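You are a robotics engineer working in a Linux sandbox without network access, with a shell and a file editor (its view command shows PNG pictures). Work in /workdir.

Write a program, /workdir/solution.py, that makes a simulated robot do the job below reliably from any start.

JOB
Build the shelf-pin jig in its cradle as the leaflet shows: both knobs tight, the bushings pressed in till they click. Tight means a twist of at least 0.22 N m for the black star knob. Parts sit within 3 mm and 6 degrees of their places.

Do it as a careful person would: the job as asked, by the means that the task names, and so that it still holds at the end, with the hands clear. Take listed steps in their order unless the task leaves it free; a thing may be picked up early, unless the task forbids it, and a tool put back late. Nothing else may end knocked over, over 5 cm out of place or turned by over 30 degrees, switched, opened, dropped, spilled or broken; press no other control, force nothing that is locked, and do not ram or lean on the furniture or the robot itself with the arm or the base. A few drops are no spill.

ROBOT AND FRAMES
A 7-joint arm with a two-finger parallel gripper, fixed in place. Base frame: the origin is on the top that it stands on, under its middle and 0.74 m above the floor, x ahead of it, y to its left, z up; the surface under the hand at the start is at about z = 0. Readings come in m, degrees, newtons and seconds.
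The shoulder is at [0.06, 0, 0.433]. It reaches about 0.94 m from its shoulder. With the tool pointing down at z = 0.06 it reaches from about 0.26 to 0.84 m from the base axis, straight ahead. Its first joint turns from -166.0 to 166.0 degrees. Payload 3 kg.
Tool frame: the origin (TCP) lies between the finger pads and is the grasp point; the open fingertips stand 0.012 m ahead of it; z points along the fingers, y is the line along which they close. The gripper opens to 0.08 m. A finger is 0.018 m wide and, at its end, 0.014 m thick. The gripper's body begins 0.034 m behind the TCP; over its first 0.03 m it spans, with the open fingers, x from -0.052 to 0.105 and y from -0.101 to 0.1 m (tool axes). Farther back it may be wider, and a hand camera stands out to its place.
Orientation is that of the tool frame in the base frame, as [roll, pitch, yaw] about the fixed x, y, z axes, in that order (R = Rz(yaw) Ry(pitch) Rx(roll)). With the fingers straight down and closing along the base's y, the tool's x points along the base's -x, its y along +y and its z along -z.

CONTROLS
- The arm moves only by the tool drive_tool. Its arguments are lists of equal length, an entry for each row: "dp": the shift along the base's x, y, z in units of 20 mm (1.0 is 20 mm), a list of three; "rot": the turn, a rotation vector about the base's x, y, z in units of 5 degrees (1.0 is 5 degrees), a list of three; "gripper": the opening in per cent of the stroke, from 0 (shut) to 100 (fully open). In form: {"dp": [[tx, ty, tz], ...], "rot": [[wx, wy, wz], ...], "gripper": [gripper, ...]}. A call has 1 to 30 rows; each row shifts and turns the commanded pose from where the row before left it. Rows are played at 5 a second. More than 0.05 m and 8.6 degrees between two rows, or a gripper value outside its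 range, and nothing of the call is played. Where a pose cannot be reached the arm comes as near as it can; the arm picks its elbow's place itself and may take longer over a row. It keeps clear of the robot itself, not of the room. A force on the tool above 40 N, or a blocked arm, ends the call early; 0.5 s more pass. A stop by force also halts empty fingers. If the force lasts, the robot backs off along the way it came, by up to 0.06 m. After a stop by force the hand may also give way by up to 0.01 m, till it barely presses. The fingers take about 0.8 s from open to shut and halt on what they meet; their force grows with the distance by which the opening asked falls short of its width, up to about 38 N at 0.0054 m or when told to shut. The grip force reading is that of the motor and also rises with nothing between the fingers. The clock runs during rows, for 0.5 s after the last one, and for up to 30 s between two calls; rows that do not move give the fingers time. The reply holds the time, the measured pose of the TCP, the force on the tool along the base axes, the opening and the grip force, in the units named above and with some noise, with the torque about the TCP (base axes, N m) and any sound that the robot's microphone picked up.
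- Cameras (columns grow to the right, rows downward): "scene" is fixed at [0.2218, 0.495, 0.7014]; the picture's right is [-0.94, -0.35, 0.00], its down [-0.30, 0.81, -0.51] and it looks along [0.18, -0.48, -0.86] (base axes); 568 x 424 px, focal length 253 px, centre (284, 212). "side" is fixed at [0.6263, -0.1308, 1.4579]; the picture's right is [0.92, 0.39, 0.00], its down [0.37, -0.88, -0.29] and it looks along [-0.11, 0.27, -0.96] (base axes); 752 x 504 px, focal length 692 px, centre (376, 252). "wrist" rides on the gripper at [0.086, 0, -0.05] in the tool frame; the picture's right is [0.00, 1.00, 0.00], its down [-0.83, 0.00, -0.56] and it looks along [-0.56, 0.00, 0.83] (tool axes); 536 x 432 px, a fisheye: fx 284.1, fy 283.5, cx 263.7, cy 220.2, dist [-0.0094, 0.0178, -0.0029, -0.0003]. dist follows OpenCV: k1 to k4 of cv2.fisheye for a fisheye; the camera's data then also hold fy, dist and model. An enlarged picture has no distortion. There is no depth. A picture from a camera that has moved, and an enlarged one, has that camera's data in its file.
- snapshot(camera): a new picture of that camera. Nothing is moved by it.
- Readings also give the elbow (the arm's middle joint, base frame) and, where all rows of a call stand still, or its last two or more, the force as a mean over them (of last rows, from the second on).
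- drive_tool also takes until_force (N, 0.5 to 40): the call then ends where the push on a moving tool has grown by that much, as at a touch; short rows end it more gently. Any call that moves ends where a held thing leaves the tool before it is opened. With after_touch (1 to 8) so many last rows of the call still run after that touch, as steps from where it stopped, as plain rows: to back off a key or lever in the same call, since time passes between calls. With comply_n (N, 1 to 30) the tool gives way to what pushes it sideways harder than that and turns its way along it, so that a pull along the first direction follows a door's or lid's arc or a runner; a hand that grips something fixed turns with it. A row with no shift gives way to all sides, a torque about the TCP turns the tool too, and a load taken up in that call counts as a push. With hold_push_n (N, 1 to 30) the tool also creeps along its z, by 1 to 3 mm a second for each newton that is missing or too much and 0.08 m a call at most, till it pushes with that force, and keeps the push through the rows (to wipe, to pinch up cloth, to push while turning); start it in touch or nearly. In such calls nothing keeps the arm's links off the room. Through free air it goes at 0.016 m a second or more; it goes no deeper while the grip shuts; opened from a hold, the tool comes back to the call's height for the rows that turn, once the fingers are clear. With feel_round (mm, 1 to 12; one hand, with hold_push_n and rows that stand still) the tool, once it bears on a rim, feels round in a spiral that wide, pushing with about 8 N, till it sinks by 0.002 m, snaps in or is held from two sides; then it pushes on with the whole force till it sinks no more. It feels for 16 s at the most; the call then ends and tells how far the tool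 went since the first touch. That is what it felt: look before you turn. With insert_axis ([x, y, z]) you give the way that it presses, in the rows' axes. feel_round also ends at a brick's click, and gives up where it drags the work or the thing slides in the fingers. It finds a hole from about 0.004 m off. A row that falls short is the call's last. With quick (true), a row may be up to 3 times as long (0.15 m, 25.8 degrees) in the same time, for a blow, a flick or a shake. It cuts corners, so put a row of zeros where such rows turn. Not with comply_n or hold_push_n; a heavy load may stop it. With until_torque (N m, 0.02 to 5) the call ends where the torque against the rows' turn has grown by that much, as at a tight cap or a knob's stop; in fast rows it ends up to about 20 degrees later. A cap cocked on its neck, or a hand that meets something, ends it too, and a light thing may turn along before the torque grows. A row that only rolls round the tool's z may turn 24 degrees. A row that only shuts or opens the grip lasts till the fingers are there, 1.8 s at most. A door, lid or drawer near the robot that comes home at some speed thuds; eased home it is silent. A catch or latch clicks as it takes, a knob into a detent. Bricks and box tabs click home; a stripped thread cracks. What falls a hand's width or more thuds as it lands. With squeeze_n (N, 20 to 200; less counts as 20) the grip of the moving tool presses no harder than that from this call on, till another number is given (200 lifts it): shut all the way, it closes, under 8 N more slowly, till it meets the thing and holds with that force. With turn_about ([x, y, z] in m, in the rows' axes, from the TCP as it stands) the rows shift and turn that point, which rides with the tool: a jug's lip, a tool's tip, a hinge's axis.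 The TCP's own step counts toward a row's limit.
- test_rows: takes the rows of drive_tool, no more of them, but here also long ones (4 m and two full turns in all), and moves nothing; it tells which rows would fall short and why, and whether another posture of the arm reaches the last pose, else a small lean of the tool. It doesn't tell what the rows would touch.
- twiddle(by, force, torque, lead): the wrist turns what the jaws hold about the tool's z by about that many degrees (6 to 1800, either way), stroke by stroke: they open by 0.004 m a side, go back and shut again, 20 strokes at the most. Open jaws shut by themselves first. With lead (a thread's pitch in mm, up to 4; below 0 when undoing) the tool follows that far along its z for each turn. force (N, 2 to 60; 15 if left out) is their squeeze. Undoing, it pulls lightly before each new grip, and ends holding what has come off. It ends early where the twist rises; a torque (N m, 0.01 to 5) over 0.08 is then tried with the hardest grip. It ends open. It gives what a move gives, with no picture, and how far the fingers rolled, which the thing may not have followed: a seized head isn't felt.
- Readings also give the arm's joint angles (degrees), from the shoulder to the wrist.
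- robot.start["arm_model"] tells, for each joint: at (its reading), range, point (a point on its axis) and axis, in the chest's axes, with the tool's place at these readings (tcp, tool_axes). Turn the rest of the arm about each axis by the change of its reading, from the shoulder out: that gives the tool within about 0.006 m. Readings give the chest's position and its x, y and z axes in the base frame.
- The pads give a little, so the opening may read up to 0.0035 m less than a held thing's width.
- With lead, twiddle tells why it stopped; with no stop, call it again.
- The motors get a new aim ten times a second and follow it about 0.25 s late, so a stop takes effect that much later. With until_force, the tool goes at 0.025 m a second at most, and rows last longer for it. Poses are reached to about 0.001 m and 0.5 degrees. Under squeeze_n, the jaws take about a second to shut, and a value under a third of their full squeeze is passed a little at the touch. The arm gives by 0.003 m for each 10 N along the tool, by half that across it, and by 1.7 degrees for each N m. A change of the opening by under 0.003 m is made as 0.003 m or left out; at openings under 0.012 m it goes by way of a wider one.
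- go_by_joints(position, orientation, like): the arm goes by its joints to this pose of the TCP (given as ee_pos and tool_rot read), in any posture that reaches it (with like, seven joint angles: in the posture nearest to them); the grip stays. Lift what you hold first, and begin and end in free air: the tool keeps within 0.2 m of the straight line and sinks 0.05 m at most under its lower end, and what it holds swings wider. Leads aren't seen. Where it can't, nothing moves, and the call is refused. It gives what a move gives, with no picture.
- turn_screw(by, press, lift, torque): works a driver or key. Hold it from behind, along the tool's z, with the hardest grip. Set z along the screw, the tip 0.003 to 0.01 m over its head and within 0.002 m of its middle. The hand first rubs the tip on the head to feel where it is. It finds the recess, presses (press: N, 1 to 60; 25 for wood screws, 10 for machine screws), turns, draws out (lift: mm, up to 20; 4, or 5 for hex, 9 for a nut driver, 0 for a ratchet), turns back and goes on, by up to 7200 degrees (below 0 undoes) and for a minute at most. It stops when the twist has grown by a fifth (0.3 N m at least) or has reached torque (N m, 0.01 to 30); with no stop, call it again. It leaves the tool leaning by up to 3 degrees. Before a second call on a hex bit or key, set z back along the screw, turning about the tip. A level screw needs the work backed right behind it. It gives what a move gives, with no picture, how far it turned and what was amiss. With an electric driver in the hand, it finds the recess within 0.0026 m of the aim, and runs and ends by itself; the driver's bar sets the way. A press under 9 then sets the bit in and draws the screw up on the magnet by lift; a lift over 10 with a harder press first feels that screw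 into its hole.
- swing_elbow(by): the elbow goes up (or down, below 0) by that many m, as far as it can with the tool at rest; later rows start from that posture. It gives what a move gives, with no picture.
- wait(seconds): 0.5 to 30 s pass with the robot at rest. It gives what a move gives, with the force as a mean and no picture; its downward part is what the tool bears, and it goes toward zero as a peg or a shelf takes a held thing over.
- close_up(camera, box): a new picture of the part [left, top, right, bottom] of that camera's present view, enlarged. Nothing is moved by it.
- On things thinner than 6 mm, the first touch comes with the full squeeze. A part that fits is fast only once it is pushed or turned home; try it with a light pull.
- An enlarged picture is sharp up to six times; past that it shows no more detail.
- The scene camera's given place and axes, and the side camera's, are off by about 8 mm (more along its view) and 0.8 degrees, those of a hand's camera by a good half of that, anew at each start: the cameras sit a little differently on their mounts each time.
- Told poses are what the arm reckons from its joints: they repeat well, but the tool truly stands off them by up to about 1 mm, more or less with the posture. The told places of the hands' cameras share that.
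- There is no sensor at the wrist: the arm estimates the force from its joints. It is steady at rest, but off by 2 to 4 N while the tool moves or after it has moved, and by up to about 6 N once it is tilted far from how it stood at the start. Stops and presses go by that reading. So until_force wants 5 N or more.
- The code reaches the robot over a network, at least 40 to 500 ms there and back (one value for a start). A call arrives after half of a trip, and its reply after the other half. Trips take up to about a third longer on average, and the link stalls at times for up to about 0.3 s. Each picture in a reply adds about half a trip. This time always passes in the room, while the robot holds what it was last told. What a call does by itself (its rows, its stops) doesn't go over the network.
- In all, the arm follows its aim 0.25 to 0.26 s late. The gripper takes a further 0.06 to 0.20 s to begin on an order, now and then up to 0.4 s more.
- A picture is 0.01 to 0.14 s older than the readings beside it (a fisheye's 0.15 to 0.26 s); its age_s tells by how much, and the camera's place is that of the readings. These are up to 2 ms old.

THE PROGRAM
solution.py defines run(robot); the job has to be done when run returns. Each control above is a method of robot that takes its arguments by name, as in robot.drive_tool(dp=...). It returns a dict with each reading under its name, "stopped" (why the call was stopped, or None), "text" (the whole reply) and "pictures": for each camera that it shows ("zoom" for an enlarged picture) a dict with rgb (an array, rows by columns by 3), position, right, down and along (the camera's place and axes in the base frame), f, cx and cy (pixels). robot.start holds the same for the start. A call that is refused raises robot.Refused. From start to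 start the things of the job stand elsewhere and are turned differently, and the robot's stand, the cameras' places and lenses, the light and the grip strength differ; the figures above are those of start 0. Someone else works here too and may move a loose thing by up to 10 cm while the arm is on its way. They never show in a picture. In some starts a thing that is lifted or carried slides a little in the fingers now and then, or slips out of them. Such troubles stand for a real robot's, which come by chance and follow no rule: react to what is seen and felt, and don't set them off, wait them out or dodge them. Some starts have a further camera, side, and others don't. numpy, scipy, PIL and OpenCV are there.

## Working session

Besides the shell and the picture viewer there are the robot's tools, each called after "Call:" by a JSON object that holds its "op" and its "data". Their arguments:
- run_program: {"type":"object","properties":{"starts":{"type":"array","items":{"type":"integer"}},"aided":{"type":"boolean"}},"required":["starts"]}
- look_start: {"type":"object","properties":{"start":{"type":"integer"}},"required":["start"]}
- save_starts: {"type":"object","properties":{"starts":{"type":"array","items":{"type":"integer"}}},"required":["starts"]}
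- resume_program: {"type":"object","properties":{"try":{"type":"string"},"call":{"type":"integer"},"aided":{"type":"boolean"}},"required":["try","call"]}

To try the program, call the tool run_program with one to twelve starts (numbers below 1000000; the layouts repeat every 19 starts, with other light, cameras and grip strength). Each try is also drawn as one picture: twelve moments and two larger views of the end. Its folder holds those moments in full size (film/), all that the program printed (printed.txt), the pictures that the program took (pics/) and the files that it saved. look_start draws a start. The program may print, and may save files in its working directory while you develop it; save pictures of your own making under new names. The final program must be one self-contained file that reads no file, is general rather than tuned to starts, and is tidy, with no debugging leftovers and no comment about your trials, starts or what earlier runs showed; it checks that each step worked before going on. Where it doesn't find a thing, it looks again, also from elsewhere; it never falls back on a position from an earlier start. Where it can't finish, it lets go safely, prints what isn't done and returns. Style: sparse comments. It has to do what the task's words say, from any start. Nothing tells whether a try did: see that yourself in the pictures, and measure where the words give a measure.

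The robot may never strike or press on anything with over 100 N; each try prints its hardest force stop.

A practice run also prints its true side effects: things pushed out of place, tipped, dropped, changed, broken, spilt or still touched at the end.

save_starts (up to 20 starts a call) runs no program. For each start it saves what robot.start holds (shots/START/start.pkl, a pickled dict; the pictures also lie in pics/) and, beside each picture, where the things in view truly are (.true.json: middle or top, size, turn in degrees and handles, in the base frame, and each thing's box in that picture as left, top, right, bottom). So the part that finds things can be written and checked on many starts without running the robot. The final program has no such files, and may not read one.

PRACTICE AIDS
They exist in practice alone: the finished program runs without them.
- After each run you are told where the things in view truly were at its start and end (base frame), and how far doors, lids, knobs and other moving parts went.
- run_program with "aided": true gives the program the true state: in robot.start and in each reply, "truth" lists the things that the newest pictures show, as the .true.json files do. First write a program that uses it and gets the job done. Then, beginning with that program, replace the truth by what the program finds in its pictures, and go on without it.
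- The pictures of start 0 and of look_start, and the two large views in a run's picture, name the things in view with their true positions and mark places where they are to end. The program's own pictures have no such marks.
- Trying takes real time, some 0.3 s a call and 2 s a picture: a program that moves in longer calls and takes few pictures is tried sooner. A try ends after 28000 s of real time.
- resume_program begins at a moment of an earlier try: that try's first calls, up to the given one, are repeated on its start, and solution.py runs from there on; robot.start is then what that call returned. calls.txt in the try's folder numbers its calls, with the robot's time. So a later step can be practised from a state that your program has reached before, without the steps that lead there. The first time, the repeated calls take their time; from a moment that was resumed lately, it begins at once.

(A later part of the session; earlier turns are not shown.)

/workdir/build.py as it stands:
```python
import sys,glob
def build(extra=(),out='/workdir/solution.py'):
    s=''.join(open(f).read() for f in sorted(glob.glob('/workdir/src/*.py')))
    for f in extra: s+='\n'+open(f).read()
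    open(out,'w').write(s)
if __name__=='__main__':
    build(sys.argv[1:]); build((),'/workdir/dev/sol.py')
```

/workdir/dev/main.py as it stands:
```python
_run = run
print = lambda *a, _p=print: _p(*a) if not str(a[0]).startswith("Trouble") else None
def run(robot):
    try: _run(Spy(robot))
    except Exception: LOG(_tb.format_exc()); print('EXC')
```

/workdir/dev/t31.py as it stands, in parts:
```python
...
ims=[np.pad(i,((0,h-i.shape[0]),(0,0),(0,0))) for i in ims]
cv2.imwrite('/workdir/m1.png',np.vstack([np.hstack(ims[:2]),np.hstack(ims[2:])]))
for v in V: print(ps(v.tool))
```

```bash
cd /workdir; ls runs/037_start3006/pics | grep png | sed -n 170,260p | tr '\n' ' '; echo; grep -c "snapshot\|close_up" runs/037_start3006/calls.txt; grep "snapshot\|close_up" runs/037_start3006/calls.txt | awk '{print NR": "$0}' | sed -n 165,240p | tr '\n' ';'; cat runs/037_start3006/pics/$(ls runs/037_start3006/pics | grep json | sed -n 200p)
```

```text
452_wrist.png 453_zoom.png 456_wrist.png 457_zoom.png 462_zoom.png 470_zoom.png 476_wrist.png 487_wrist.png 488_zoom.png 491_wrist.png 492_zoom.png 498_zoom.png 505_zoom.png 509_zoom.png 511_zoom.png 513_zoom.png 521_zoom.png 531_zoom.png 536_zoom.png 542_zoom.png 547_zoom.png 553_zoom.png 558_zoom.png 563_zoom.png 569_zoom.png 574_zoom.png 579_zoom.png 585_zoom.png 590_zoom.png 595_zoom.png 599_zoom.png 602_wrist.png 603_zoom.png 606_wrist.png 607_zoom.png 613_zoom.png 620_zoom.png 625_zoom.png 627_zoom.png 629_zoom.png 637_zoom.png 647_wrist.png 648_zoom.png 652_wrist.png 653_zoom.png 658_zoom.png 666_zoom.png 671_zoom.png 673_zoom.png 675_zoom.png 683_zoom.png 693_wrist.png 694_zoom.png 697_wrist.png 698_zoom.png 703_zoom.png 711_zoom.png 715_zoom.png 717_zoom.png 719_zoom.png 727_zoom.png 737_wrist.png 738_zoom.png 743_wrist.png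 744_zoom.png 753_zoom.png 761_zoom.png 767_zoom.png 769_zoom.png 771_zoom.png 779_zoom.png 789_wrist.png 790_zoom.png 793_wrist.png 794_zoom.png 800_wrist.png 801_zoom.png 804_wrist.png 805_zoom.png 817_wrist.png 818_zoom.png 823_wrist.png 824_zoom.png 830_zoom.png 838_wrist.png 839_zoom.png 844_wrist.png 845_zoom.png 851_zoom.png 860_wrist.png 861_zoom.png 
287
165: 660 1125.9 s close_up;166: 662 1127.2 s close_up;167: 670 1138.1 s close_up;168: 680 1153.0 s snapshot;169: 681 1153.4 s close_up;170: 686 1160.3 s snapshot;171: 687 1160.8 s close_up;172: 695 1179.8 s close_up;173: 703 1192.6 s close_up;174: 709 1200.8 s close_up;175: 711 1202.9 s close_up;176: 713 1204.3 s close_up;177: 721 1214.7 s close_up;178: 731 1230.6 s snapshot;179: 732 1231.0 s close_up;180: 735 1235.4 s snapshot;181: 736 1235.8 s close_up;182: 741 1243.8 s snapshot;183: 742 1244.2 s close_up;184: 745 1250.6 s snapshot;185: 746 1251.1 s close_up;186: 758 1284.5 s snapshot;187: 759 1284.9 s close_up;188: 764 1292.0 s snapshot;189: 765 1292.4 s close_up;190: 771 1304.9 s close_up;191: 778 1317.1 s snapshot;192: 779 1317.6 s close_up;193: 784 1324.7 s snapshot;194: 785 1325.2 s close_up;195: 791 1339.2 s close_up;196: 800 1354.1 s snapshot;197: 801 1354.6 s close_up;198: 806 1361.8 s snapshot;199: 807 1362.3 s close_up;200: 814 1387.1 s snapshot;201: 815 1387.6 s close_up;202: 818 1392.7 s snapshot;203: 819 1393.1 s close_up;204: 833 1436.0 s snapshot;205: 834 1436.4 s close_up;206: 838 1444.6 s snapshot;207: 839 1445.0 s close_up;208: 843 1455.2 s snapshot;209: 846 1461.5 s snapshot;210: 847 1461.8 s close_up;211: 861 1504.5 s snapshot;212: 862 1505.0 s close_up;213: 866 1513.6 s snapshot;214: 867 1514.1 s close_up;215: 881 1556.4 s snapshot;216: 882 1556.9 s close_up;217: 886 1565.2 s snapshot;218: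 887 1565.5 s close_up;219: 899 1601.5 s snapshot;220: 900 1602.0 s close_up;221: 905 1609.0 s snapshot;222: 906 1609.5 s close_up;223: 920 1645.7 s snapshot;224: 921 1646.2 s close_up;225: 926 1653.3 s snapshot;226: 927 1653.8 s close_up;227: 934 1671.7 s close_up;228: 941 1681.4 s snapshot;229: 942 1681.8 s close_up;230: 947 1688.8 s snapshot;231: 948 1689.3 s close_up;232: 955 1706.8 s close_up;233: 962 1716.1 s snapshot;234: 963 1716.5 s close_up;235: 968 1723.5 s snapshot;236: 969 1724.0 s close_up;237: 976 1742.2 s close_up;238: 984 1753.9 s snapshot;239: 985 1754.3 s close_up;240: 988 1758.0 s snapshot;{"position": [0.587, 0.1242, 0.1953], "right": [-0.8751, -0.4841, -0.0008], "down": [-0.4011, 0.7243, 0.5608], "along": [-0.2709, 0.4911, -0.8279], "f": 1299.2, "cx": 293.2, "cy": 339.5, "age_s": 0.177}
```

```bash
cd /workdir; sed -n 152,236p solution.py; sed -n 769,1100p solution.py
```

```text
# ---------------------------------------------------------------- the arm's build

SHOULDER = np.array([0.06, 0.0, 0.433])
UPPER_ARM, FOREARM, CRANK, WRIST_CRANK, HAND_LENGTH = 0.316, 0.384, 0.0825, 0.088, 0.207
JOINT_LOW = np.array([-164.0, -101, -164, 32, -164, -33, -209])
JOINT_HIGH = np.array([164.0, 101, 164, 174, 164, 179, 119])
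STROKE, EMPTY, REACH = 80 * MM, 3 * MM, 1.0
STAND = box_mm(-197, 152, -127, 222, 70, 101)
POLE = (-160, 180, 40)


def forward(joints):
    """The tool's pose, and balls (x, y, z, radius) round the links: four to the elbow, five beyond."""
    upper = about(2, joints[0]) @ about(1, joints[1]) @ about(2, joints[2])
    elbow = Pose(upper @ about(1, joints[3]), SHOULDER + upper @ [CRANK, 0, UPPER_ARM])
    wrist = Pose(elbow.R @ about(2, joints[4]), elbow([-CRANK, 0, FOREARM]))
    head = wrist.R @ about(1, joints[5])
    tool = Pose(head @ about(2, joints[6]), wrist.p + head @ [-WRIST_CRANK, 0, HAND_LENGTH])
    centres = np.r_[[SHOULDER + upper[:, 2] * 0.2], elbow([[0, 0.05, 0], [0, -0.05, 0], [-CRANK, 0, 0.08]]),
                    wrist([[0, 0, -0.22], [0, 0.04, -0.15], [0, 0.07, -0.08], [0, 0.07, 0], [0, 0.01, 0]])]
    return tool, np.c_[centres, np.full(len(centres), 0.07)]


def postures(tool, step=3.0):
    """Every set of joint angles that reaches the pose, over a sweep of the last joint."""
    q7 = np.arange(JOINT_LOW[6] + 1, JOINT_HIGH[6], step)
    head = tool.R @ about(2, -q7)
    span = SHOULDER - (tool.p - tool.axis * HAND_LENGTH + head[:, :, 0] * WRIST_CRANK)
    a, b = np.hypot(UPPER_ARM, CRANK), np.hypot(FOREARM, CRANK)
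    cos4 = (norm(span) ** 2 - a * a - b * b) / (2 * a * b)
    q4 = np.degrees(np.arccos(np.clip(cos4, -1, 1)) + np.arctan(CRANK / UPPER_ARM) + np.arctan(CRANK / FOREARM))
    from_forearm = about(1, -q4) @ [-CRANK, 0, -UPPER_ARM] - [-CRANK, 0, FOREARM]
    from_head = np.einsum("nij,ni->nj", head, span)
    sin5 = -from_head[:, 1] / from_forearm[:, 0]
    ok = (abs(cos4) < 1) & (abs(sin5) < 1)
    q4, q7, head, u, v, sin5 = (x[ok] for x in (q4, q7, head, from_forearm, from_head, sin5))
    found = []
    for q5 in np.degrees([np.arcsin(sin5), np.pi - np.arcsin(sin5)]):
        q6 = np.degrees(np.arctan2(u[:, 0] * np.cos(np.radians(q5)), u[:, 2]) - np.arctan2(v[:, 0], v[:, 2]))
        m = head @ about(1, -q6) @ about(2, -q5) @ about(1, -q4)
        for s in (1, -1):
            first = np.degrees([np.arctan2(s * m[:, 1, 2], s * m[:, 0, 2]), s * np.arccos(np.clip(m[:, 2, 2], -1, 1)),
                                np.arctan2(s * m[:, 2, 1], -s * m[:, 2, 0])])
            found.append(np.stack([*first, q4, q5, q6, q7], 1))
    middle = (JOINT_LOW + JOINT_HIGH) / 2
    joints = (np.concatenate(found) - middle + 180) % 360 - 180 + middle
    return joints[joint_room(joints).min(1) > 3]


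def joint_room(joints):
    return np.minimum(joints - JOINT_LOW, JOINT_HIGH - joints)


def strain(joints):
    """How awkward postures are: near a limit, or twisted."""
    limits = (np.maximum(0, 20 - joint_room(joints)) ** 2).sum(-1) / 60
    return limits + (joints[..., 2] / 60) ** 2 + (joints[..., 4] / 90) ** 2


def skin(box, spacing, radius=0.0):
    """Balls that cover a box's faces."""
    axes = [np.linspace(a, b, int(np.ceil((b - a) / (spacing * MM))) + 1) for a, b in box.T]
    points = np.array(list(itertools.product(*axes)))
    points = points[~in_box(points, box, -1e-6)]
    return np.c_[points, np.full(len(points), radius * MM)]


def placed(balls, pose):
    return np.c_[pose(balls[:, :3]), balls[:, 3]]


FINGER = np.r_[skin(box_mm(-9, 9, 0, 14, -8, 12), 5), skin(box_mm(-10, 10, 4, 21, -14, -14), 7),
               skin(box_mm(-11, 11, 0, 27, -30, -21), 11)]
PALM = np.r_[
    skin(box_mm(-19, 19, -101, 101, -100, -35), 13, 4),
    skin(box_mm(-52, -25, -16, 16, -78, -44), 11, 2),
    placed(skin(box_mm(-12, 12, -13, 13, -24, 0), 12, 3), Pose(about(1, -34), np.array([0.086, 0, -0.05]))),
    np.array([[0, 0, -130, 52], [0, 0, -180, 58], [0, 0, -230, 60], [0, -60, -130, 36], [0, 80, -105, 22]]) * MM]


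def hand(*openings):
    fingers = [(FINGER + [0, opening / 2, 0, 0]) * [1, side, 1, 1] for opening in openings for side in (1, -1)]
    return np.concatenate([*fingers, PALM])


# ---------------------------------------------------------------- what stands where

class Stand(Shape):
    """The robot's own stand, camera pole and lowest links."""
    name = "stand"
    boxes = [STAND]
    cylinders = [(0, 0, 125, 0, 25), (0, 0, 105, 0, 70), (*POLE, 100, 900), (-10, 0, 100, 100, 230),
                 (60, 0, 95, 100, 330), (60, 0, 125, 330, 500)]
    marks = [np.r_[circle(128, 0, ANY).point, circle(128, 25, ANY).point]]


class Walls(Shape):
    """Whatever may stand behind the table, at its ends, or well in front of it."""
    name, marks = "walls", ()

    def __init__(self, top):
        self.top = top[:, :2]
        self.bounds = np.array([[-9.0] * 3, [9.0] * 3])

    def distance(self, points):
        return np.minimum(points[..., :2] - self.top[0] + [0, 0.3], self.top[1] - points[..., :2]).min(-1)

    def contains(self, points, margin=0.0):
        return self.distance(points) < margin


class Thing:
    """guesses lists what a thing that was only glimpsed looked like each time."""

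    def __init__(self, shape, pose, guesses=()):
        self.shape, self.pose, self.guesses = shape, pose, guesses
        self.fitted = False

    @property
    def balls(self):
        return placed(self.shape.balls, self.pose)

    def chance(self, shape):
        """How likely it is to be such a part."""
        if self.guesses and {shape, self.shape} <= {WASHER, BUSHING, KNOB}:
            return (self.guesses.count(shape) + 0.1) / (len(self.guesses) + 2)
        return float(self.shape is shape)


class Scene:
    def __init__(self):
        self.stand, self.walls = Thing(Stand(), level(0, 0, 0)), None
        self.things = [self.stand]

    def add(self, shape, pose, guesses=()):
        self.things.append(Thing(shape, pose, guesses))
        return self.things[-1]

    def forget(self, thing):
        self.things = [other for other in self.things if other is not thing]

    def all(self, shape):
        return [thing for thing in self.things if thing.shape is shape]

    def strays(self):
        """The small parts that are not built in yet."""
        return [thing for thing in self.things if isinstance(thing.shape, Turned) and not thing.fitted]

    def on_table(self, points, margin=0.0):
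        return in_box(self.walls.pose.local(points)[..., :2], self.walls.shape.top, -margin)

    def on_plate(self, thing):
        return any(PLATE.contains(plate.pose.local(thing.pose.p) * [1, 1, 0.2], 5 * MM) for plate in self.all(PLATE))

    def clearance(self, balls, ignore=(), most=40 * MM):
        """The least gap between the balls and the things."""
        gap = most
        for thing in self.things:
            if thing not in ignore:
                local = thing.pose.local(balls[:, :3])
                near = in_box(local, thing.shape.bounds, balls[:, 3:] + max(gap, 0))
                if near.any():
                    gap = min(gap, np.min(thing.shape.distance(local[near]) - balls[near, 3]))
        return gap

    def room(self, balls, ignore=(), most=40 * MM):
        """The least gap to the things or the table."""
        return min(self.clearance(balls, ignore, most), np.min(balls[:, 2] - balls[:, 3]))

    def hides(self, camera, points, ignore=()):
        """Which points have a thing between them and the camera."""
        hidden = np.zeros(len(points), bool)
        sight = points + np.geomspace(0.01, 1, 40)[:, None, None] * (camera - points)
        for thing in self.things:
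            if thing not in ignore:
                hidden |= thing.shape.contains(thing.pose.local(sight)).any(0)
        return hidden

    def shows(self, view, points):
        shown = view.shows(points, 3 * MM)
        for leaflet in self.all(LEAFLET):
            shown &= ~LEAFLET.covers(leaflet.pose.local(points), leaflet.pose.local(view.camera.p))
        return shown


class Chart:
    """The table from above, put together from views."""
    CELL = 4 * MM

    def __init__(self, scene, views, centre, z, half=0.66):
        steps = np.arange(-half, half, self.CELL)
        self.scene, self.views = scene, views
        self.points = np.stack(np.broadcast_arrays(centre[0] + steps, centre[1] + steps[:, None], z), -1)
        sums, weights = {}, 1e-3
        for view in views:
            weight = scene.shows(view, self.points) * (0.6 / norm(self.points - view.camera.p)) ** 6
            weights = weights + weight
            for name, layer in colours(view.sample(view.project(self.points), 0.9)).items():
                sums[name] = sums.get(name, 0.3e-3) + weight * layer
        self.layers = {name: np.float32(total / weights) for name, total in sums.items()}

    def blank(self, thing):
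        """Makes the thing's place count neither for nor against what may lie under it."""
        covered = in_box(thing.pose.local(self.points)[..., :2], thing.shape.bounds[:, :2], 2 * MM)
        self.layers["wood"][covered] = 0.75 if thing.shape is PLATE else 0.3
        self.layers["table"][covered] = 0.9

    def matches(self, terms, turn_range, count):
        """The level poses at which each term's boxes best cover its material."""
        reach = max(norm(abs(box[:, :2]).max(0)) for _, boxes, _ in terms for box in boxes)
        steps = np.arange(-int(reach / self.CELL), int(reach / self.CELL) + 1) * self.CELL
        grid = np.stack(np.broadcast_arrays(steps, steps[:, None]), -1)
        yaws = np.arange(0, turn_range, 3)
        scores = np.ones((len(yaws), *self.points.shape[:2]), np.float32)
        for score, yaw in zip(scores, yaws):
            local = grid @ about(2, yaw)[:2, :2]
            for material, boxes, power in terms:
                kernel = np.float32(np.any([in_box(local, box[:, :2]) for box in boxes], 0))
                score *= cv2.filter2D(self.layers[material], -1, kernel / kernel.sum()) ** power
        best = scores.max(0)
        for _ in range(count):
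            row, column = np.unravel_index(best.argmax(), best.shape)
            yield level(*self.points[row, column, :2], 0, yaws[scores[:, row, column].argmax()])
            best[norm(self.points - self.points[row, column]) < 25 * MM] = 0

    def table(self, cradle):
        """The table top's frame, turned like the cradle, and its bounds in that frame."""
        top = np.uint8(self.layers["table"] + self.layers["wood"] > 0.8)
        top = cv2.morphologyEx(cv2.medianBlur(top, 9), cv2.MORPH_OPEN, disc(12))
        labels = top * ndimage.label(cv2.dilate(top, disc(11)))[0]
        own = np.bincount(labels[norm(self.points - cradle.p) < 0.2], minlength=2)[1:].argmax() + 1
        points = self.points[(labels == own) | (norm(self.points) < 0.1)]
        frames = [level(0, 0, 0, cradle.yaw + yaw) for yaw in range(-20, 21)]
        spans = [np.percentile(frame.local(points[::3]), [0.1, 99.9], axis=0) for frame in frames]
        return min(zip(frames, spans), key=lambda pair: np.prod(np.ptp(pair[1], axis=0)[:2]))

    def find(self, shape):
        slack = [25, 25, 0, 0, 0, 5]
        if shape is LEAFLET:
            terms = [("white", [box_mm(-205, 205, 4, 30, 0, 0)], 1), ("table", [box_mm(-205, 205, -25, -5, 0, 0)], 1),
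                     *(("table", [box_mm(s * 222, s * 250, -5, 15, 0, 0)], 1) for s in (-1, 1))]
            poses = self.matches(terms, 360, 3)
        else:
            (x0, y0, _), (x1, y1, _) = shape.bounds / MM + [[-4], [4]]
            terms = [("blue" if shape is PLATE else "wood", shape.boxes, 3),
                     ("table", [box_mm(x, x + 12 * np.sign(x), y0, y1, 0, 0) for x in (x0, x1)], 1),
                     ("table", [box_mm(x0, x1, y, y + 12 * np.sign(y), 0, 0) for y in (y0, y1)], 1)]
            poses = [pose.lifted(-shape.bounds[0, 2]).turned(lie)
                     for pose in self.matches(terms, 180, 5) for lie in shape.lies]
        if shape in (FENCE, PLATE):
            poses, slack = [pose.lifted(rise) for pose in poses for rise in (0, 12 * MM)], [25, 25, 6, 3, 3, 5]
        return best_of(fit(shape, pose, nearest(self.views, pose.p), [14, 6, 3], slack, view_slack=2 * MM,
                           behind=self.scene.all(PLATE) * (shape is REST)) for pose in poses)


def disc(radius):
    return cv2.getStructuringElement(cv2.MORPH_ELLIPSE, (2 * radius + 1,) * 2)


def best_of(fits):
    return max(fits, key=lambda found: found.score)


def nearest(views, point, count=4):
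    return sorted(views, key=lambda view: norm(view.camera.p - point) + 0.3 * ~view.shows(point))[:count]


def table_gain(views):
    pixels = np.concatenate([view.rgb[5:view.height // 2:4, 80:-80:4].reshape(-1, 3) for view in views]) + 1.0
    warm = pixels[:, 0] > 1.3 * pixels[:, 2]
    return TABLE_RGB / np.median(pixels[warm] if warm.mean() > 0.1 else pixels, 0)


# ---------------------------------------------------------------- small parts in pictures

Blob = namedtuple("Blob", "point shapes points")
PEG_SHOULDER = 8  # How far over its holder a washer may sit (mm).
PATCH_CELL, PATCH_HALF, PATCH_SHIFT, DIRECTIONS = 1.2 * MM, 32, 12, 16


def shadow(view, points, z):
    """Where the sight lines past the points meet a level plane, as a convex polygon (mm)."""
    camera = view.camera.p
    flat = camera + (points - camera) * ((z - camera[2]) / np.minimum(points[:, 2] - camera[2], -1e-3))[:, None]
    return cv2.convexHull(np.float32(flat[:, :2] / MM))[:, 0]


def blobs(scene, view, centre, half, known, plate=None):
    """Red or grey patches on the table, or on the plate, that no known thing accounts for."""
    cell, z = 1.5 * MM, plate.pose.p[2] + 14 * MM if plate else 17 * MM
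    steps = np.arange(-half, half, cell)
    points = np.stack(np.broadcast_arrays(centre[0] + steps, centre[1] + steps[:, None], z), -1)
    pixels = view.project(points)
    rgb = view.sample(pixels, max(0.6, 0.4 * np.median(norm(np.diff(pixels[len(steps) // 2], axis=0)))))
    kind = colours(rgb)
    free = np.uint8(scene.shows(view, points) & scene.on_table(points, 35 * MM) & (norm(points - SHOULDER) < REACH))
    if plate:
        free &= PLATE.contains(plate.pose.local(points), 14 * MM)
    for thing in known:
        for mark in PLATE.face_marks if thing is plate else thing.shape.marks:
            corners = (shadow(view, thing.pose(mark), z) * MM - points[0, 0, :2]) / cell
            cv2.fillConvexPoly(free, np.int32(np.rint(np.clip(corners, -9999, 9999))), 0)
    free = cv2.erode(free, disc(2)) > 0
    found = []
    for colour in ("red", "grey"):
        mask = cv2.morphologyEx(np.uint8(kind[colour] > 0.5), cv2.MORPH_CLOSE, disc(1))
        mask = ndimage.binary_fill_holes(mask & free)
        depth = ndimage.distance_transform_edt(mask)
        labels, _ = ndimage.label(mask)
        while depth.max() * cell > 2.9 * MM and len(found) < 30:
            peak = np.unravel_index(depth.argmax(), depth.shape)
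            patch, reach = labels == labels[peak], depth[peak] * cell
            own = patch & (norm(points - points[peak]) < max(18 * MM, 1.9 * reach))
            if patch.sum() * cell ** 2 > 5000 * MM ** 2:
                depth[patch] = 0
                continue
            depth[own] = 0
            ring = cv2.dilate(np.uint8(own), disc(6)) > cv2.dilate(np.uint8(own), disc(3))
            if own.sum() * cell ** 2 > 60 * MM ** 2 and np.mean(kind[colour][ring] > 0.12) < 0.42:
                light = np.median(rgb[own].mean(1)) / TABLE_RGB.mean()
                shapes = ([PIN] if colour == "red" else [WASHER, BUSHING] if light > 1.8
                          else [KNOB, BUSHING] if light < 0.85 or reach > 12.5 * MM else [BUSHING, KNOB, WASHER])
                found.append(Blob(points[own].mean(0), shapes, points[own]))
    return found


@functools.cache
def aspects(shape):
    """The shape's edges from all sides: its axes to the line of sight, and cells in a patch."""
    tints = np.unique(shape.edges(np.ones(3)).tint, axis=0)
    found = []
    for tilt, spin in itertools.product(range(0, 181, 10), shape.spins):
        axes = about(0, tilt) @ about(2, spin)
        edges = shape.visible(-0.2 * axes[2])
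        point, along, out = (column @ axes.T for column in edges[:3])
        point = point * (0.2 / (0.2 + point[:, 2:])) / PATCH_CELL
        normal = np.cross(along, UP)
        normal = normal * np.sign(np.sum(normal * out, 1))[:, None]
        keep = np.unique(np.rint(point[:, :2]), axis=0, return_index=True)[1]
        tint = norm(edges.tint[keep, None] - tints).argmin(1)
        rolls = np.arange(0, 360, 10)
        x, y, _ = np.moveaxis(np.rint(about(2, rolls) @ point[keep].T).astype(int) + PATCH_HALF - PATCH_SHIFT, 1, 0)
        way = np.rint((bearing(normal[keep].T) + rolls[:, None]) * DIRECTIONS / 360).astype(int) % DIRECTIONS
        found.append((about(2, rolls) @ axes, (tint, way, y, x)))
    return tints, found


def likely_poses(shape, view, point, count):
    """The poses near the point whose edges best match the view."""
    frame = Pose(swing(UP, unit(point - view.camera.p)), point)
    steps = np.arange(-2 * PATCH_HALF, 2 * PATCH_HALF + 1) * PATCH_CELL / 2
    pixels = view.project(frame(np.stack(np.broadcast_arrays(steps, steps[:, None], 0.0), -1)))
    patch = view.sample(pixels, max(0.6, 0.6 * norm(pixels[0, 1] - pixels[0, 0])))
    slope = np.stack(np.gradient(patch, axis=(1, 0)), -1) / (patch.mean(2) + 40)[..., None, None]
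    ways = heading(np.arange(DIRECTIONS) * 360 / DIRECTIONS)[:, :2]
    tints, views = aspects(shape)
    responses = []
    for tint in tints:
        own = np.einsum("yxcd,c->yxd", slope, tint)[:, :, None] if tint.any() else slope
        fall = -np.einsum("yxcd,wd->wyxc", own, ways)
        strength = np.maximum(fall[..., 0], 0) if tint.any() else norm(fall)
        strength = strength / (strength + 0.04) * (strength / (norm(norm(own)) + 1e-9)) ** 4
        responses.append(ndimage.maximum_filter(strength, (1, 3, 3))[:, ::2, ::2])
    windows = sliding_window_view(np.uint8(255 * np.array(responses)), (2 * PATCH_SHIFT + 1,) * 2, (2, 3))
    ranked = []
    for rolled, cells in views:
        for axes, score in zip(rolled, windows[cells].sum(1, dtype=np.uint16)):
            y, x = np.array(np.unravel_index(score.argmax(), score.shape)) - PATCH_SHIFT
            ranked.append((score.max() / (len(cells[0]) + 25), frame @ Pose(axes, np.array([x, y, 0]) * PATCH_CELL)))
    chosen = []
    for _, pose in sorted(ranked, key=lambda entry: -entry[0]):
        if all(angle(pose.axis, other.axis) > 25 for other in chosen):
            chosen.append(pose)
        if len(chosen) == count:
            break
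    return chosen


def recognise(scene, blob, views):
    """Which part the first view's blob is, and how it lies."""
    camera, best = views[0].camera.p, (None, Fit(None, 0.0))
    for shape in blob.shapes:
        fits = []
        for pose in likely_poses(shape, views[0], blob.point, 6):
            rise = (pose.p - camera) / (pose.p - camera)[2] * MM
            pose = pose.moved(rise * 60)
            while scene.room(placed(shape.balls, pose)) > 0.5 * MM:
                pose = pose.moved(-rise)
            starts = [pose.moved(rise * up) for up in np.arange(8, min(-1, (blob.point - pose.p)[2] / MM - 12), -8)]
            rough = best_of(fit(shape, start, views, [4, 2], [5, 5, 4, 5, 5, 5], view_slack=0.4 * MM)
                            for start in starts)
            found = fit(shape, rough.pose, views, [2, 1.5, 1], [3, 3, 3, 10, 10, 10], view_slack=0.4 * MM)
            hull = shadow(views[0], found.pose(shape.points), blob.point[2])
            share = np.mean([cv2.pointPolygonTest(hull, p[:2] / MM, True) > -1.5 for p in blob.points])
            gap = scene.room(placed(shape.balls, found.pose)) / MM
            unlikely = ramp(-gap, 2.5, 6) + ramp(gap - PEG_SHOULDER * (shape is WASHER), 4, 9)
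            fits.append(Fit(found.pose, found.score * min(1.0, share / 0.9) * (1 - 0.4 * unlikely)))
        if best_of(fits).score > best[1].score:
            best = shape, best_of(fits)
        if best[1].score > 0.58:
            break
    return best


def make_out(scene, views, point):
    """Adds the small parts that close views show round the point to the scene."""
    for order, plate in itertools.product(itertools.permutations(views), [None, *scene.all(PLATE)]):
        tried = []
        while fresh := [blob for blob in blobs(scene, order[0], point, 0.09, scene.things, plate)
                        if norm((blob.point - point)[:2]) < 62 * MM
                        and all(norm(blob.point - other) > 6 * MM for other in tried)]:
            tried.append(fresh[0].point)
            shape, found = recognise(scene, fresh[0], order)
            if found.score > 0.42:
                scene.add(shape, found.pose.turned(about(0, 180 * (shape is WASHER and found.pose.tilt > 90))))
```

```bash
cd /workdir; cat > /tmp/mont.py <<'EOF'
import sys,cv2,numpy as np,glob,os
run=sys.argv[1]; names=sys.argv[2].split(','); cols=int(sys.argv[3]); S=int(sys.argv[4]) if len(sys.argv)>4 else 400
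ims=[]
for n in names:
    f=glob.glob(f'/workdir/runs/{run}/pics/{n}_*.png')[0]
    im=cv2.imread(f); k=S/max(im.shape[:2]); im=cv2.resize(im,None,fx=k,fy=k,interpolation=cv2.INTER_AREA)
    c=np.zeros((S,S,3),np.uint8); c[:im.shape[0],:im.shape[1]]=im
    cv2.putText(c,n,(5,20),0,0.7,(0,255,255),2); ims.append(c)
while len(ims)%cols: ims.append(np.zeros((S,S,3),np.uint8))
cv2.imwrite('/workdir/m1.png',np.vstack([np.hstack(ims[i:i+cols]) for i in range(0,len(ims),cols)]))
EOF
ls runs/037_start3006/pics | grep png | sort -n | sed -n 180,260p | tr '\n' ' '; python3 /tmp/mont.py 037_start3006 801,805,818,824,830,839,845,851,861 3 420; python3 build.py dev/log.py dev/main.py
```

```text
779_zoom.png 789_wrist.png 790_zoom.png 793_wrist.png 794_zoom.png 800_wrist.png 801_zoom.png 804_wrist.png 805_zoom.png 817_wrist.png 818_zoom.png 823_wrist.png 824_zoom.png 830_zoom.png 838_wrist.png 839_zoom.png 844_wrist.png 845_zoom.png 851_zoom.png 860_wrist.png 861_zoom.png 866_wrist.png 867_zoom.png 875_wrist.png 876_zoom.png 879_wrist.png 880_zoom.png 894_wrist.png 895_zoom.png 899_wrist.png 900_zoom.png 905_wrist.png 908_wrist.png 909_zoom.png 923_wrist.png 924_zoom.png 928_wrist.png 929_zoom.png 944_wrist.png 945_zoom.png 949_wrist.png 950_zoom.png 962_wrist.png 963_zoom.png 968_wrist.png 969_zoom.png 984_wrist.png 985_zoom.png 990_wrist.png 991_zoom.png 998_zoom.png 1005_wrist.png 1006_zoom.png 1011_wrist.png 1012_zoom.png 1019_zoom.png 1027_wrist.png 1028_zoom.png 1033_wrist.png 1034_zoom.png 1041_zoom.png 1049_wrist.png 1050_zoom.png 1053_wrist.png 1054_zoom.png 1059_wrist.png 1063_wrist.png 1064_zoom.png 1067_wrist.png 1068_zoom.png 1073_wrist.png 1077_wrist.png 1078_zoom.png 1081_wrist.png 1082_zoom.png 1091_wrist.png 1092_zoom.png 1097_wrist.png 1098_zoom.png 1102_wrist.png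 1103_zoom.png 
```

View /workdir/m1.png

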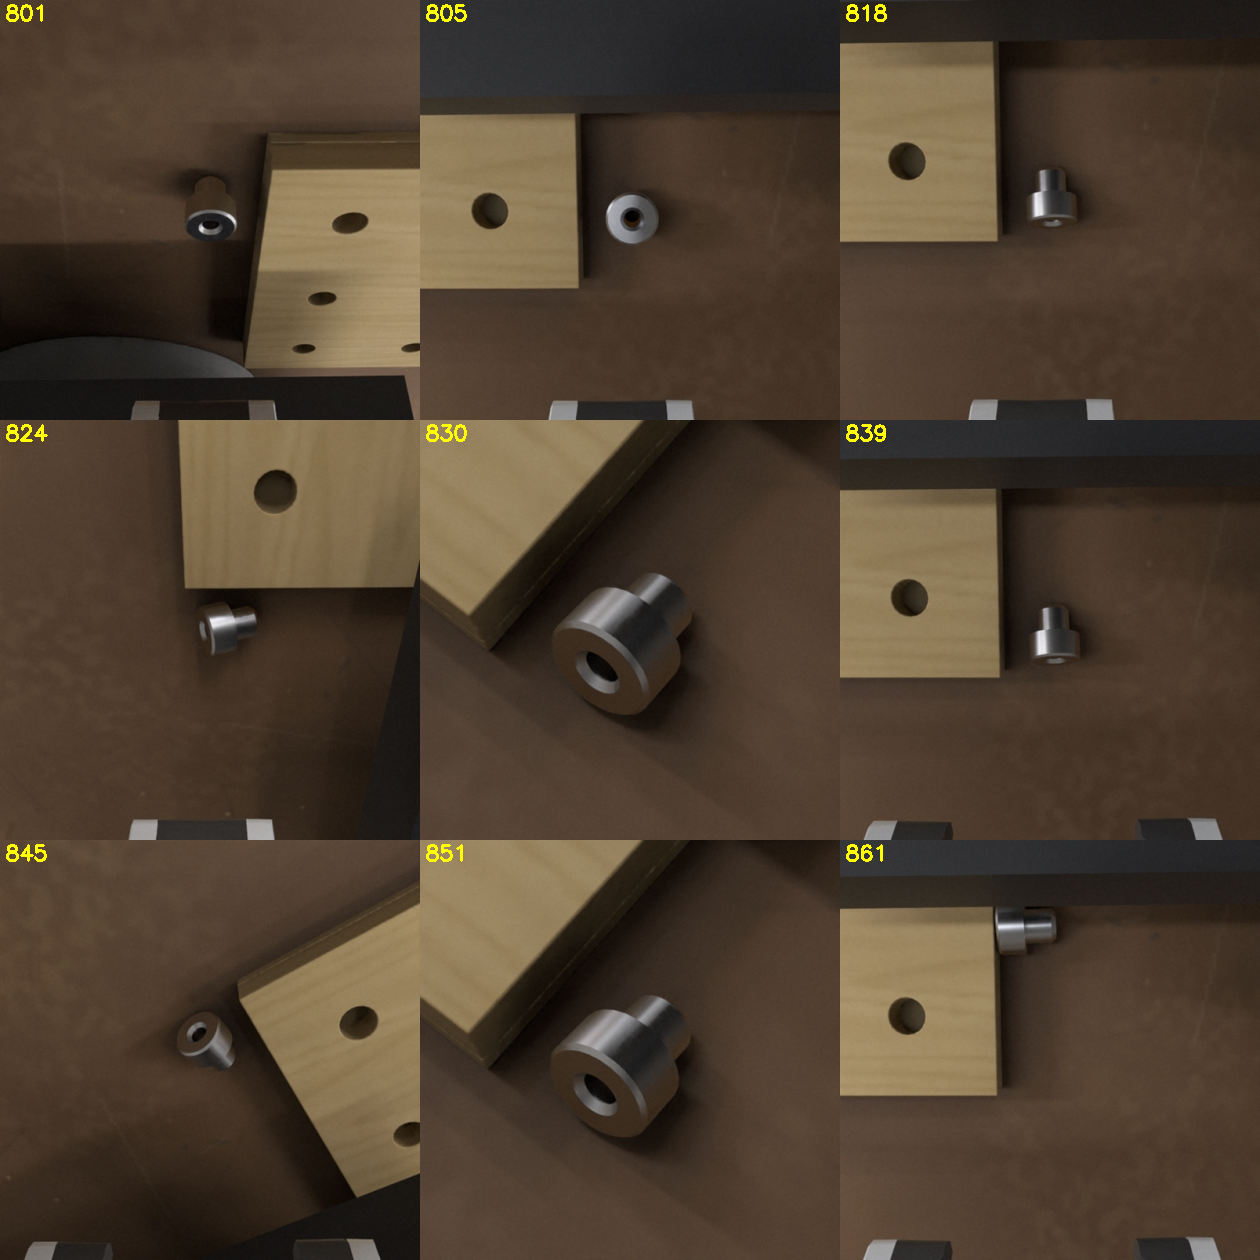

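Call:
{"op": "run_program", "data": {"starts": [3006,3025,3044,3063]}}

```text
start 3006: the program ran to its end; ended at 1564 s after 954 calls; force stops 0; side effects: none; picture: runs/038_start3006/film.png
truly, at the start (base frame, m): studded maple fence middle [0.441, 0.286, 0.027], turned -13.0 degrees; blue guide plate middle [0.84, 0.154, 0.018], turned 98.0 degrees; red index pin middle [0.302, 0.091, 0.018], turned -149.0 degrees; white nylon washer middle [0.697, 0.245, 0.029], turned 0.0 degrees; white nylon washer middle [0.696, 0.3, 0.029], turned 0.0 degrees; steel drill bushing middle [0.074, 0.249, 0.011], turned 149.0 degrees; steel drill bushing middle [0.438, 0.125, 0.011], turned -39.0 degrees; steel drill bushing middle [0.237, -0.05, 0.011], turned -99.0 degrees; steel drill bushing middle [0.151, 0.299, 0.011], turned 63.0 degrees; steel drill bushing middle [0.397, 0.36, 0.011], turned 163.0 degrees; black star knob middle [0.602, 0.108, 0.011], turned 15.0 degrees; black star knob middle [0.612, 0.161, 0.013], turned -52.0 degrees; knob holder middle [0.697, 0.2, 0.017], turned 0.0 degrees
truly, at the end (base frame, m): studded maple fence middle [0.429, 0.201, 0.039], turned -1.0 degrees; blue guide plate middle [0.429, 0.184, 0.044], turned 0.0 degrees; red index pin middle [0.509, 0.167, 0.055], turned -85.0 degrees; white nylon washer middle [0.311, 0.202, 0.053], turned -75.0 degrees; white nylon washer middle [0.546, 0.2, 0.053], turned -34.0 degrees; steel drill bushing middle [0.477, 0.167, 0.049], turned 65.0 degrees; steel drill bushing middle [0.413, 0.167, 0.049], turned 15.0 degrees; steel drill bushing middle [0.445, 0.167, 0.049], turned -129.0 degrees; steel drill bushing middle [0.381, 0.167, 0.049], turned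 -42.0 degrees; steel drill bushing middle [0.349, 0.167, 0.049], turned 140.0 degrees; black star knob middle [0.31, 0.202, 0.067], turned -156.0 degrees; black star knob middle [0.547, 0.199, 0.067], turned -73.0 degrees; knob holder middle [0.697, 0.2, 0.017], turned 0.0 degrees; jig leaflet middle [0.429, 0.499, 0.133], turned -4.0 degrees; plate rest middle [0.84, 0.154, 0.006], turned 8.0 degrees
The jig is built.

start 3025: the program ran to its end; ended at 1339 s after 901 calls; force stops 2, the hardest at 46 N; side effects: none; picture: runs/038_start3025/film.png
truly, at the start (base frame, m): studded maple fence middle [0.44, 0.286, 0.027], turned -13.0 degrees; blue guide plate middle [0.84, 0.154, 0.018], turned 98.0 degrees; red index pin middle [0.302, 0.091, 0.018], turned -149.0 degrees; white nylon washer middle [0.697, 0.246, 0.029], turned 0.0 degrees; white nylon washer middle [0.696, 0.301, 0.029], turned 0.0 degrees; steel drill bushing middle [0.074, 0.249, 0.011], turned 149.0 degrees; steel drill bushing middle [0.437, 0.125, 0.011], turned -39.0 degrees; steel drill bushing middle [0.237, -0.05, 0.011], turned -99.0 degrees; steel drill bushing middle [0.151, 0.299, 0.011], turned 63.0 degrees; steel drill bushing middle [0.397, 0.36, 0.011], turned 163.0 degrees; black star knob middle [0.602, 0.109, 0.011], turned 15.0 degrees; black star knob middle [0.612, 0.161, 0.013], turned -52.0 degrees; jig leaflet middle [0.429, 0.499, 0.133], turned -4.0 degrees; bushing holder middle [0.159, 0.186, 0.009], turned -1.0 degrees
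truly, at the end (base frame, m): studded maple fence middle [0.429, 0.201, 0.039], turned -1.0 degrees; blue guide plate middle [0.428, 0.183, 0.044], turned 0.0 degrees; red index pin middle [0.509, 0.165, 0.055], turned 166.0 degrees; white nylon washer middle [0.547, 0.199, 0.053], turned -15.0 degrees; white nylon washer middle [0.311, 0.201, 0.053], turned -76.0 degrees; steel drill bushing middle [0.476, 0.166, 0.049], turned -43.0 degrees; steel drill bushing middle [0.348, 0.166, 0.049], turned -35.0 degrees; steel drill bushing middle [0.444, 0.166, 0.049], turned 67.0 degrees; steel drill bushing middle [0.38, 0.166, 0.049], turned -37.0 degrees; steel drill bushing middle [0.412, 0.166, 0.049], turned 87.0 degrees; black star knob middle [0.31, 0.201, 0.067], turned -152.0 degrees; black star knob middle [0.549, 0.199, 0.067], turned -9.0 degrees; knob holder middle [0.697, 0.201, 0.017], turned 0.0 degrees; jig leaflet middle [0.429, 0.499, 0.133], turned -4.0 degrees; plate rest middle [0.84, 0.154, 0.006], turned 8.0 degrees
The jig is built.

start 3044: the program ran to its end; ended at 1674 s after 991 calls; force stops 3, the hardest at 66 N; side effects: none; picture: runs/038_start3044/film.png
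truly, at the start (base frame, m): studded maple fence middle [0.44, 0.286, 0.027], turned -13.0 degrees; blue guide plate middle [0.84, 0.154, 0.018], turned 98.0 degrees; red index pin middle [0.302, 0.091, 0.018], turned -149.0 degrees; white nylon washer middle [0.697, 0.246, 0.029], turned 0.0 degrees; white nylon washer middle [0.696, 0.301, 0.029], turned 0.0 degrees; steel drill bushing middle [0.074, 0.249, 0.011], turned 149.0 degrees; steel drill bushing middle [0.437, 0.125, 0.011], turned -39.0 degrees; steel drill bushing middle [0.237, -0.05, 0.011], turned -99.0 degrees; steel drill bushing middle [0.151, 0.299, 0.011], turned 63.0 degrees; steel drill bushing middle [0.397, 0.36, 0.011], turned 163.0 degrees; black star knob middle [0.602, 0.109, 0.011], turned 15.0 degrees; black star knob middle [0.612, 0.161, 0.013], turned -52.0 degrees; bushing holder middle [0.159, 0.186, 0.009], turned -1.0 degrees; jig leaflet middle [0.429, 0.499, 0.133], turned -4.0 degrees
truly, at the end (base frame, m): studded maple fence middle [0.429, 0.201, 0.039], turned -1.0 degrees; blue guide plate middle [0.429, 0.183, 0.044], turned -1.0 degrees; red index pin middle [0.509, 0.165, 0.055], turned -174.0 degrees; white nylon washer middle [0.311, 0.203, 0.053], turned -91.0 degrees; white nylon washer middle [0.548, 0.2, 0.053], turned -5.0 degrees; steel drill bushing middle [0.477, 0.165, 0.049], turned 146.0 degrees; steel drill bushing middle [0.349, 0.167, 0.049], turned -33.0 degrees; steel drill bushing middle [0.413, 0.166, 0.049], turned 98.0 degrees; steel drill bushing middle [0.381, 0.167, 0.049], turned -40.0 degrees; steel drill bushing middle [0.445, 0.166, 0.049], turned 121.0 degrees; black star knob middle [0.546, 0.199, 0.067], turned -136.0 degrees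; black star knob middle [0.312, 0.203, 0.067], turned 56.0 degrees; knob holder middle [0.697, 0.201, 0.017], turned 0.0 degrees; jig leaflet middle [0.429, 0.499, 0.133], turned -4.0 degrees; plate rest middle [0.84, 0.154, 0.006], turned 8.0 degrees
The jig is built.

start 3063: the program ran to its end; ended at 1526 s after 1059 calls; force stops 1, the hardest at 42 N; side effects: none; picture: runs/038_start3063/film.png
truly, at the start (base frame, m): studded maple fence middle [0.44, 0.286, 0.027], turned -13.0 degrees; blue guide plate middle [0.84, 0.154, 0.018], turned 98.0 degrees; red index pin middle [0.302, 0.091, 0.018], turned -149.0 degrees; white nylon washer middle [0.697, 0.246, 0.029], turned 0.0 degrees; white nylon washer middle [0.696, 0.301, 0.029], turned 0.0 degrees; steel drill bushing middle [0.074, 0.249, 0.011], turned 149.0 degrees; steel drill bushing middle [0.437, 0.125, 0.011], turned -39.0 degrees; steel drill bushing middle [0.237, -0.05, 0.011], turned -99.0 degrees; steel drill bushing middle [0.151, 0.299, 0.011], turned 63.0 degrees; steel drill bushing middle [0.397, 0.36, 0.011], turned 163.0 degrees; black star knob middle [0.602, 0.109, 0.011], turned 15.0 degrees; black star knob middle [0.612, 0.161, 0.013], turned -52.0 degrees; bushing holder middle [0.159, 0.186, 0.009], turned -1.0 degrees; knob holder middle [0.697, 0.201, 0.017], turned 0.0 degrees; jig leaflet middle [0.429, 0.499, 0.133], turned -4.0 degrees
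truly, at the end (base frame, m): studded maple fence middle [0.429, 0.201, 0.039], turned 0.0 degrees; blue guide plate middle [0.43, 0.184, 0.044], turned 0.0 degrees; red index pin middle [0.51, 0.167, 0.055], turned 170.0 degrees; white nylon washer middle [0.312, 0.202, 0.053], turned -16.0 degrees; white nylon washer middle [0.546, 0.201, 0.053], turned -28.0 degrees; steel drill bushing middle [0.478, 0.167, 0.049], turned -1.0 degrees; steel drill bushing middle [0.414, 0.167, 0.049], turned 28.0 degrees; steel drill bushing middle [0.446, 0.167, 0.049], turned -6.0 degrees; steel drill bushing middle [0.382, 0.167, 0.049], turned -44.0 degrees; steel drill bushing middle [0.35, 0.167, 0.049], turned 154.0 degrees; black star knob middle [0.31, 0.201, 0.067], turned -127.0 degrees; black star knob middle [0.548, 0.199, 0.067], turned -72.0 degrees; knob holder middle [0.697, 0.2, 0.017], turned 0.0 degrees; jig leaflet middle [0.429, 0.499, 0.133], turned -4.0 degrees; plate rest middle [0.84, 0.154, 0.006], turned 8.0 degrees
The jig is built.
```

```bash
cd /workdir; python3 /tmp/mont.py 037_start3006 876,880,895,900,924,929,945,950,963,969,985,991,998,1006,1019,1028 4 320; cat dev/sum.sh dev/lg.sh
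```

```text
#!/bin/bash
# sum.sh runprefix : short summary of each try
for d in /workdir/runs/$1*; do echo "== $(basename $d) $(grep -c DONE $d/log.txt) done"; grep -h "TROUBLE\|Error\|REFUSED\|felt\|passed its limit\|blocked\|thud\|crack" $d/log.txt | cut -c1-${2:-150} | uniq -f3 | head -${3:-12}; done
#!/bin/bash
# lg.sh run from to [width] [file]
awk -v a=$2 -v b=$3 '{n=substr($1,3)+0} n>=a && n<=b' /workdir/runs/$1/${5:-log}.txt | grep -v "gone\|noticed" | sed 's/; the commanded pose[^[]*//; s/stopped in row/row/; s/drive_tool //; s/  */ /g' | cut -c1-${4:-170}
```

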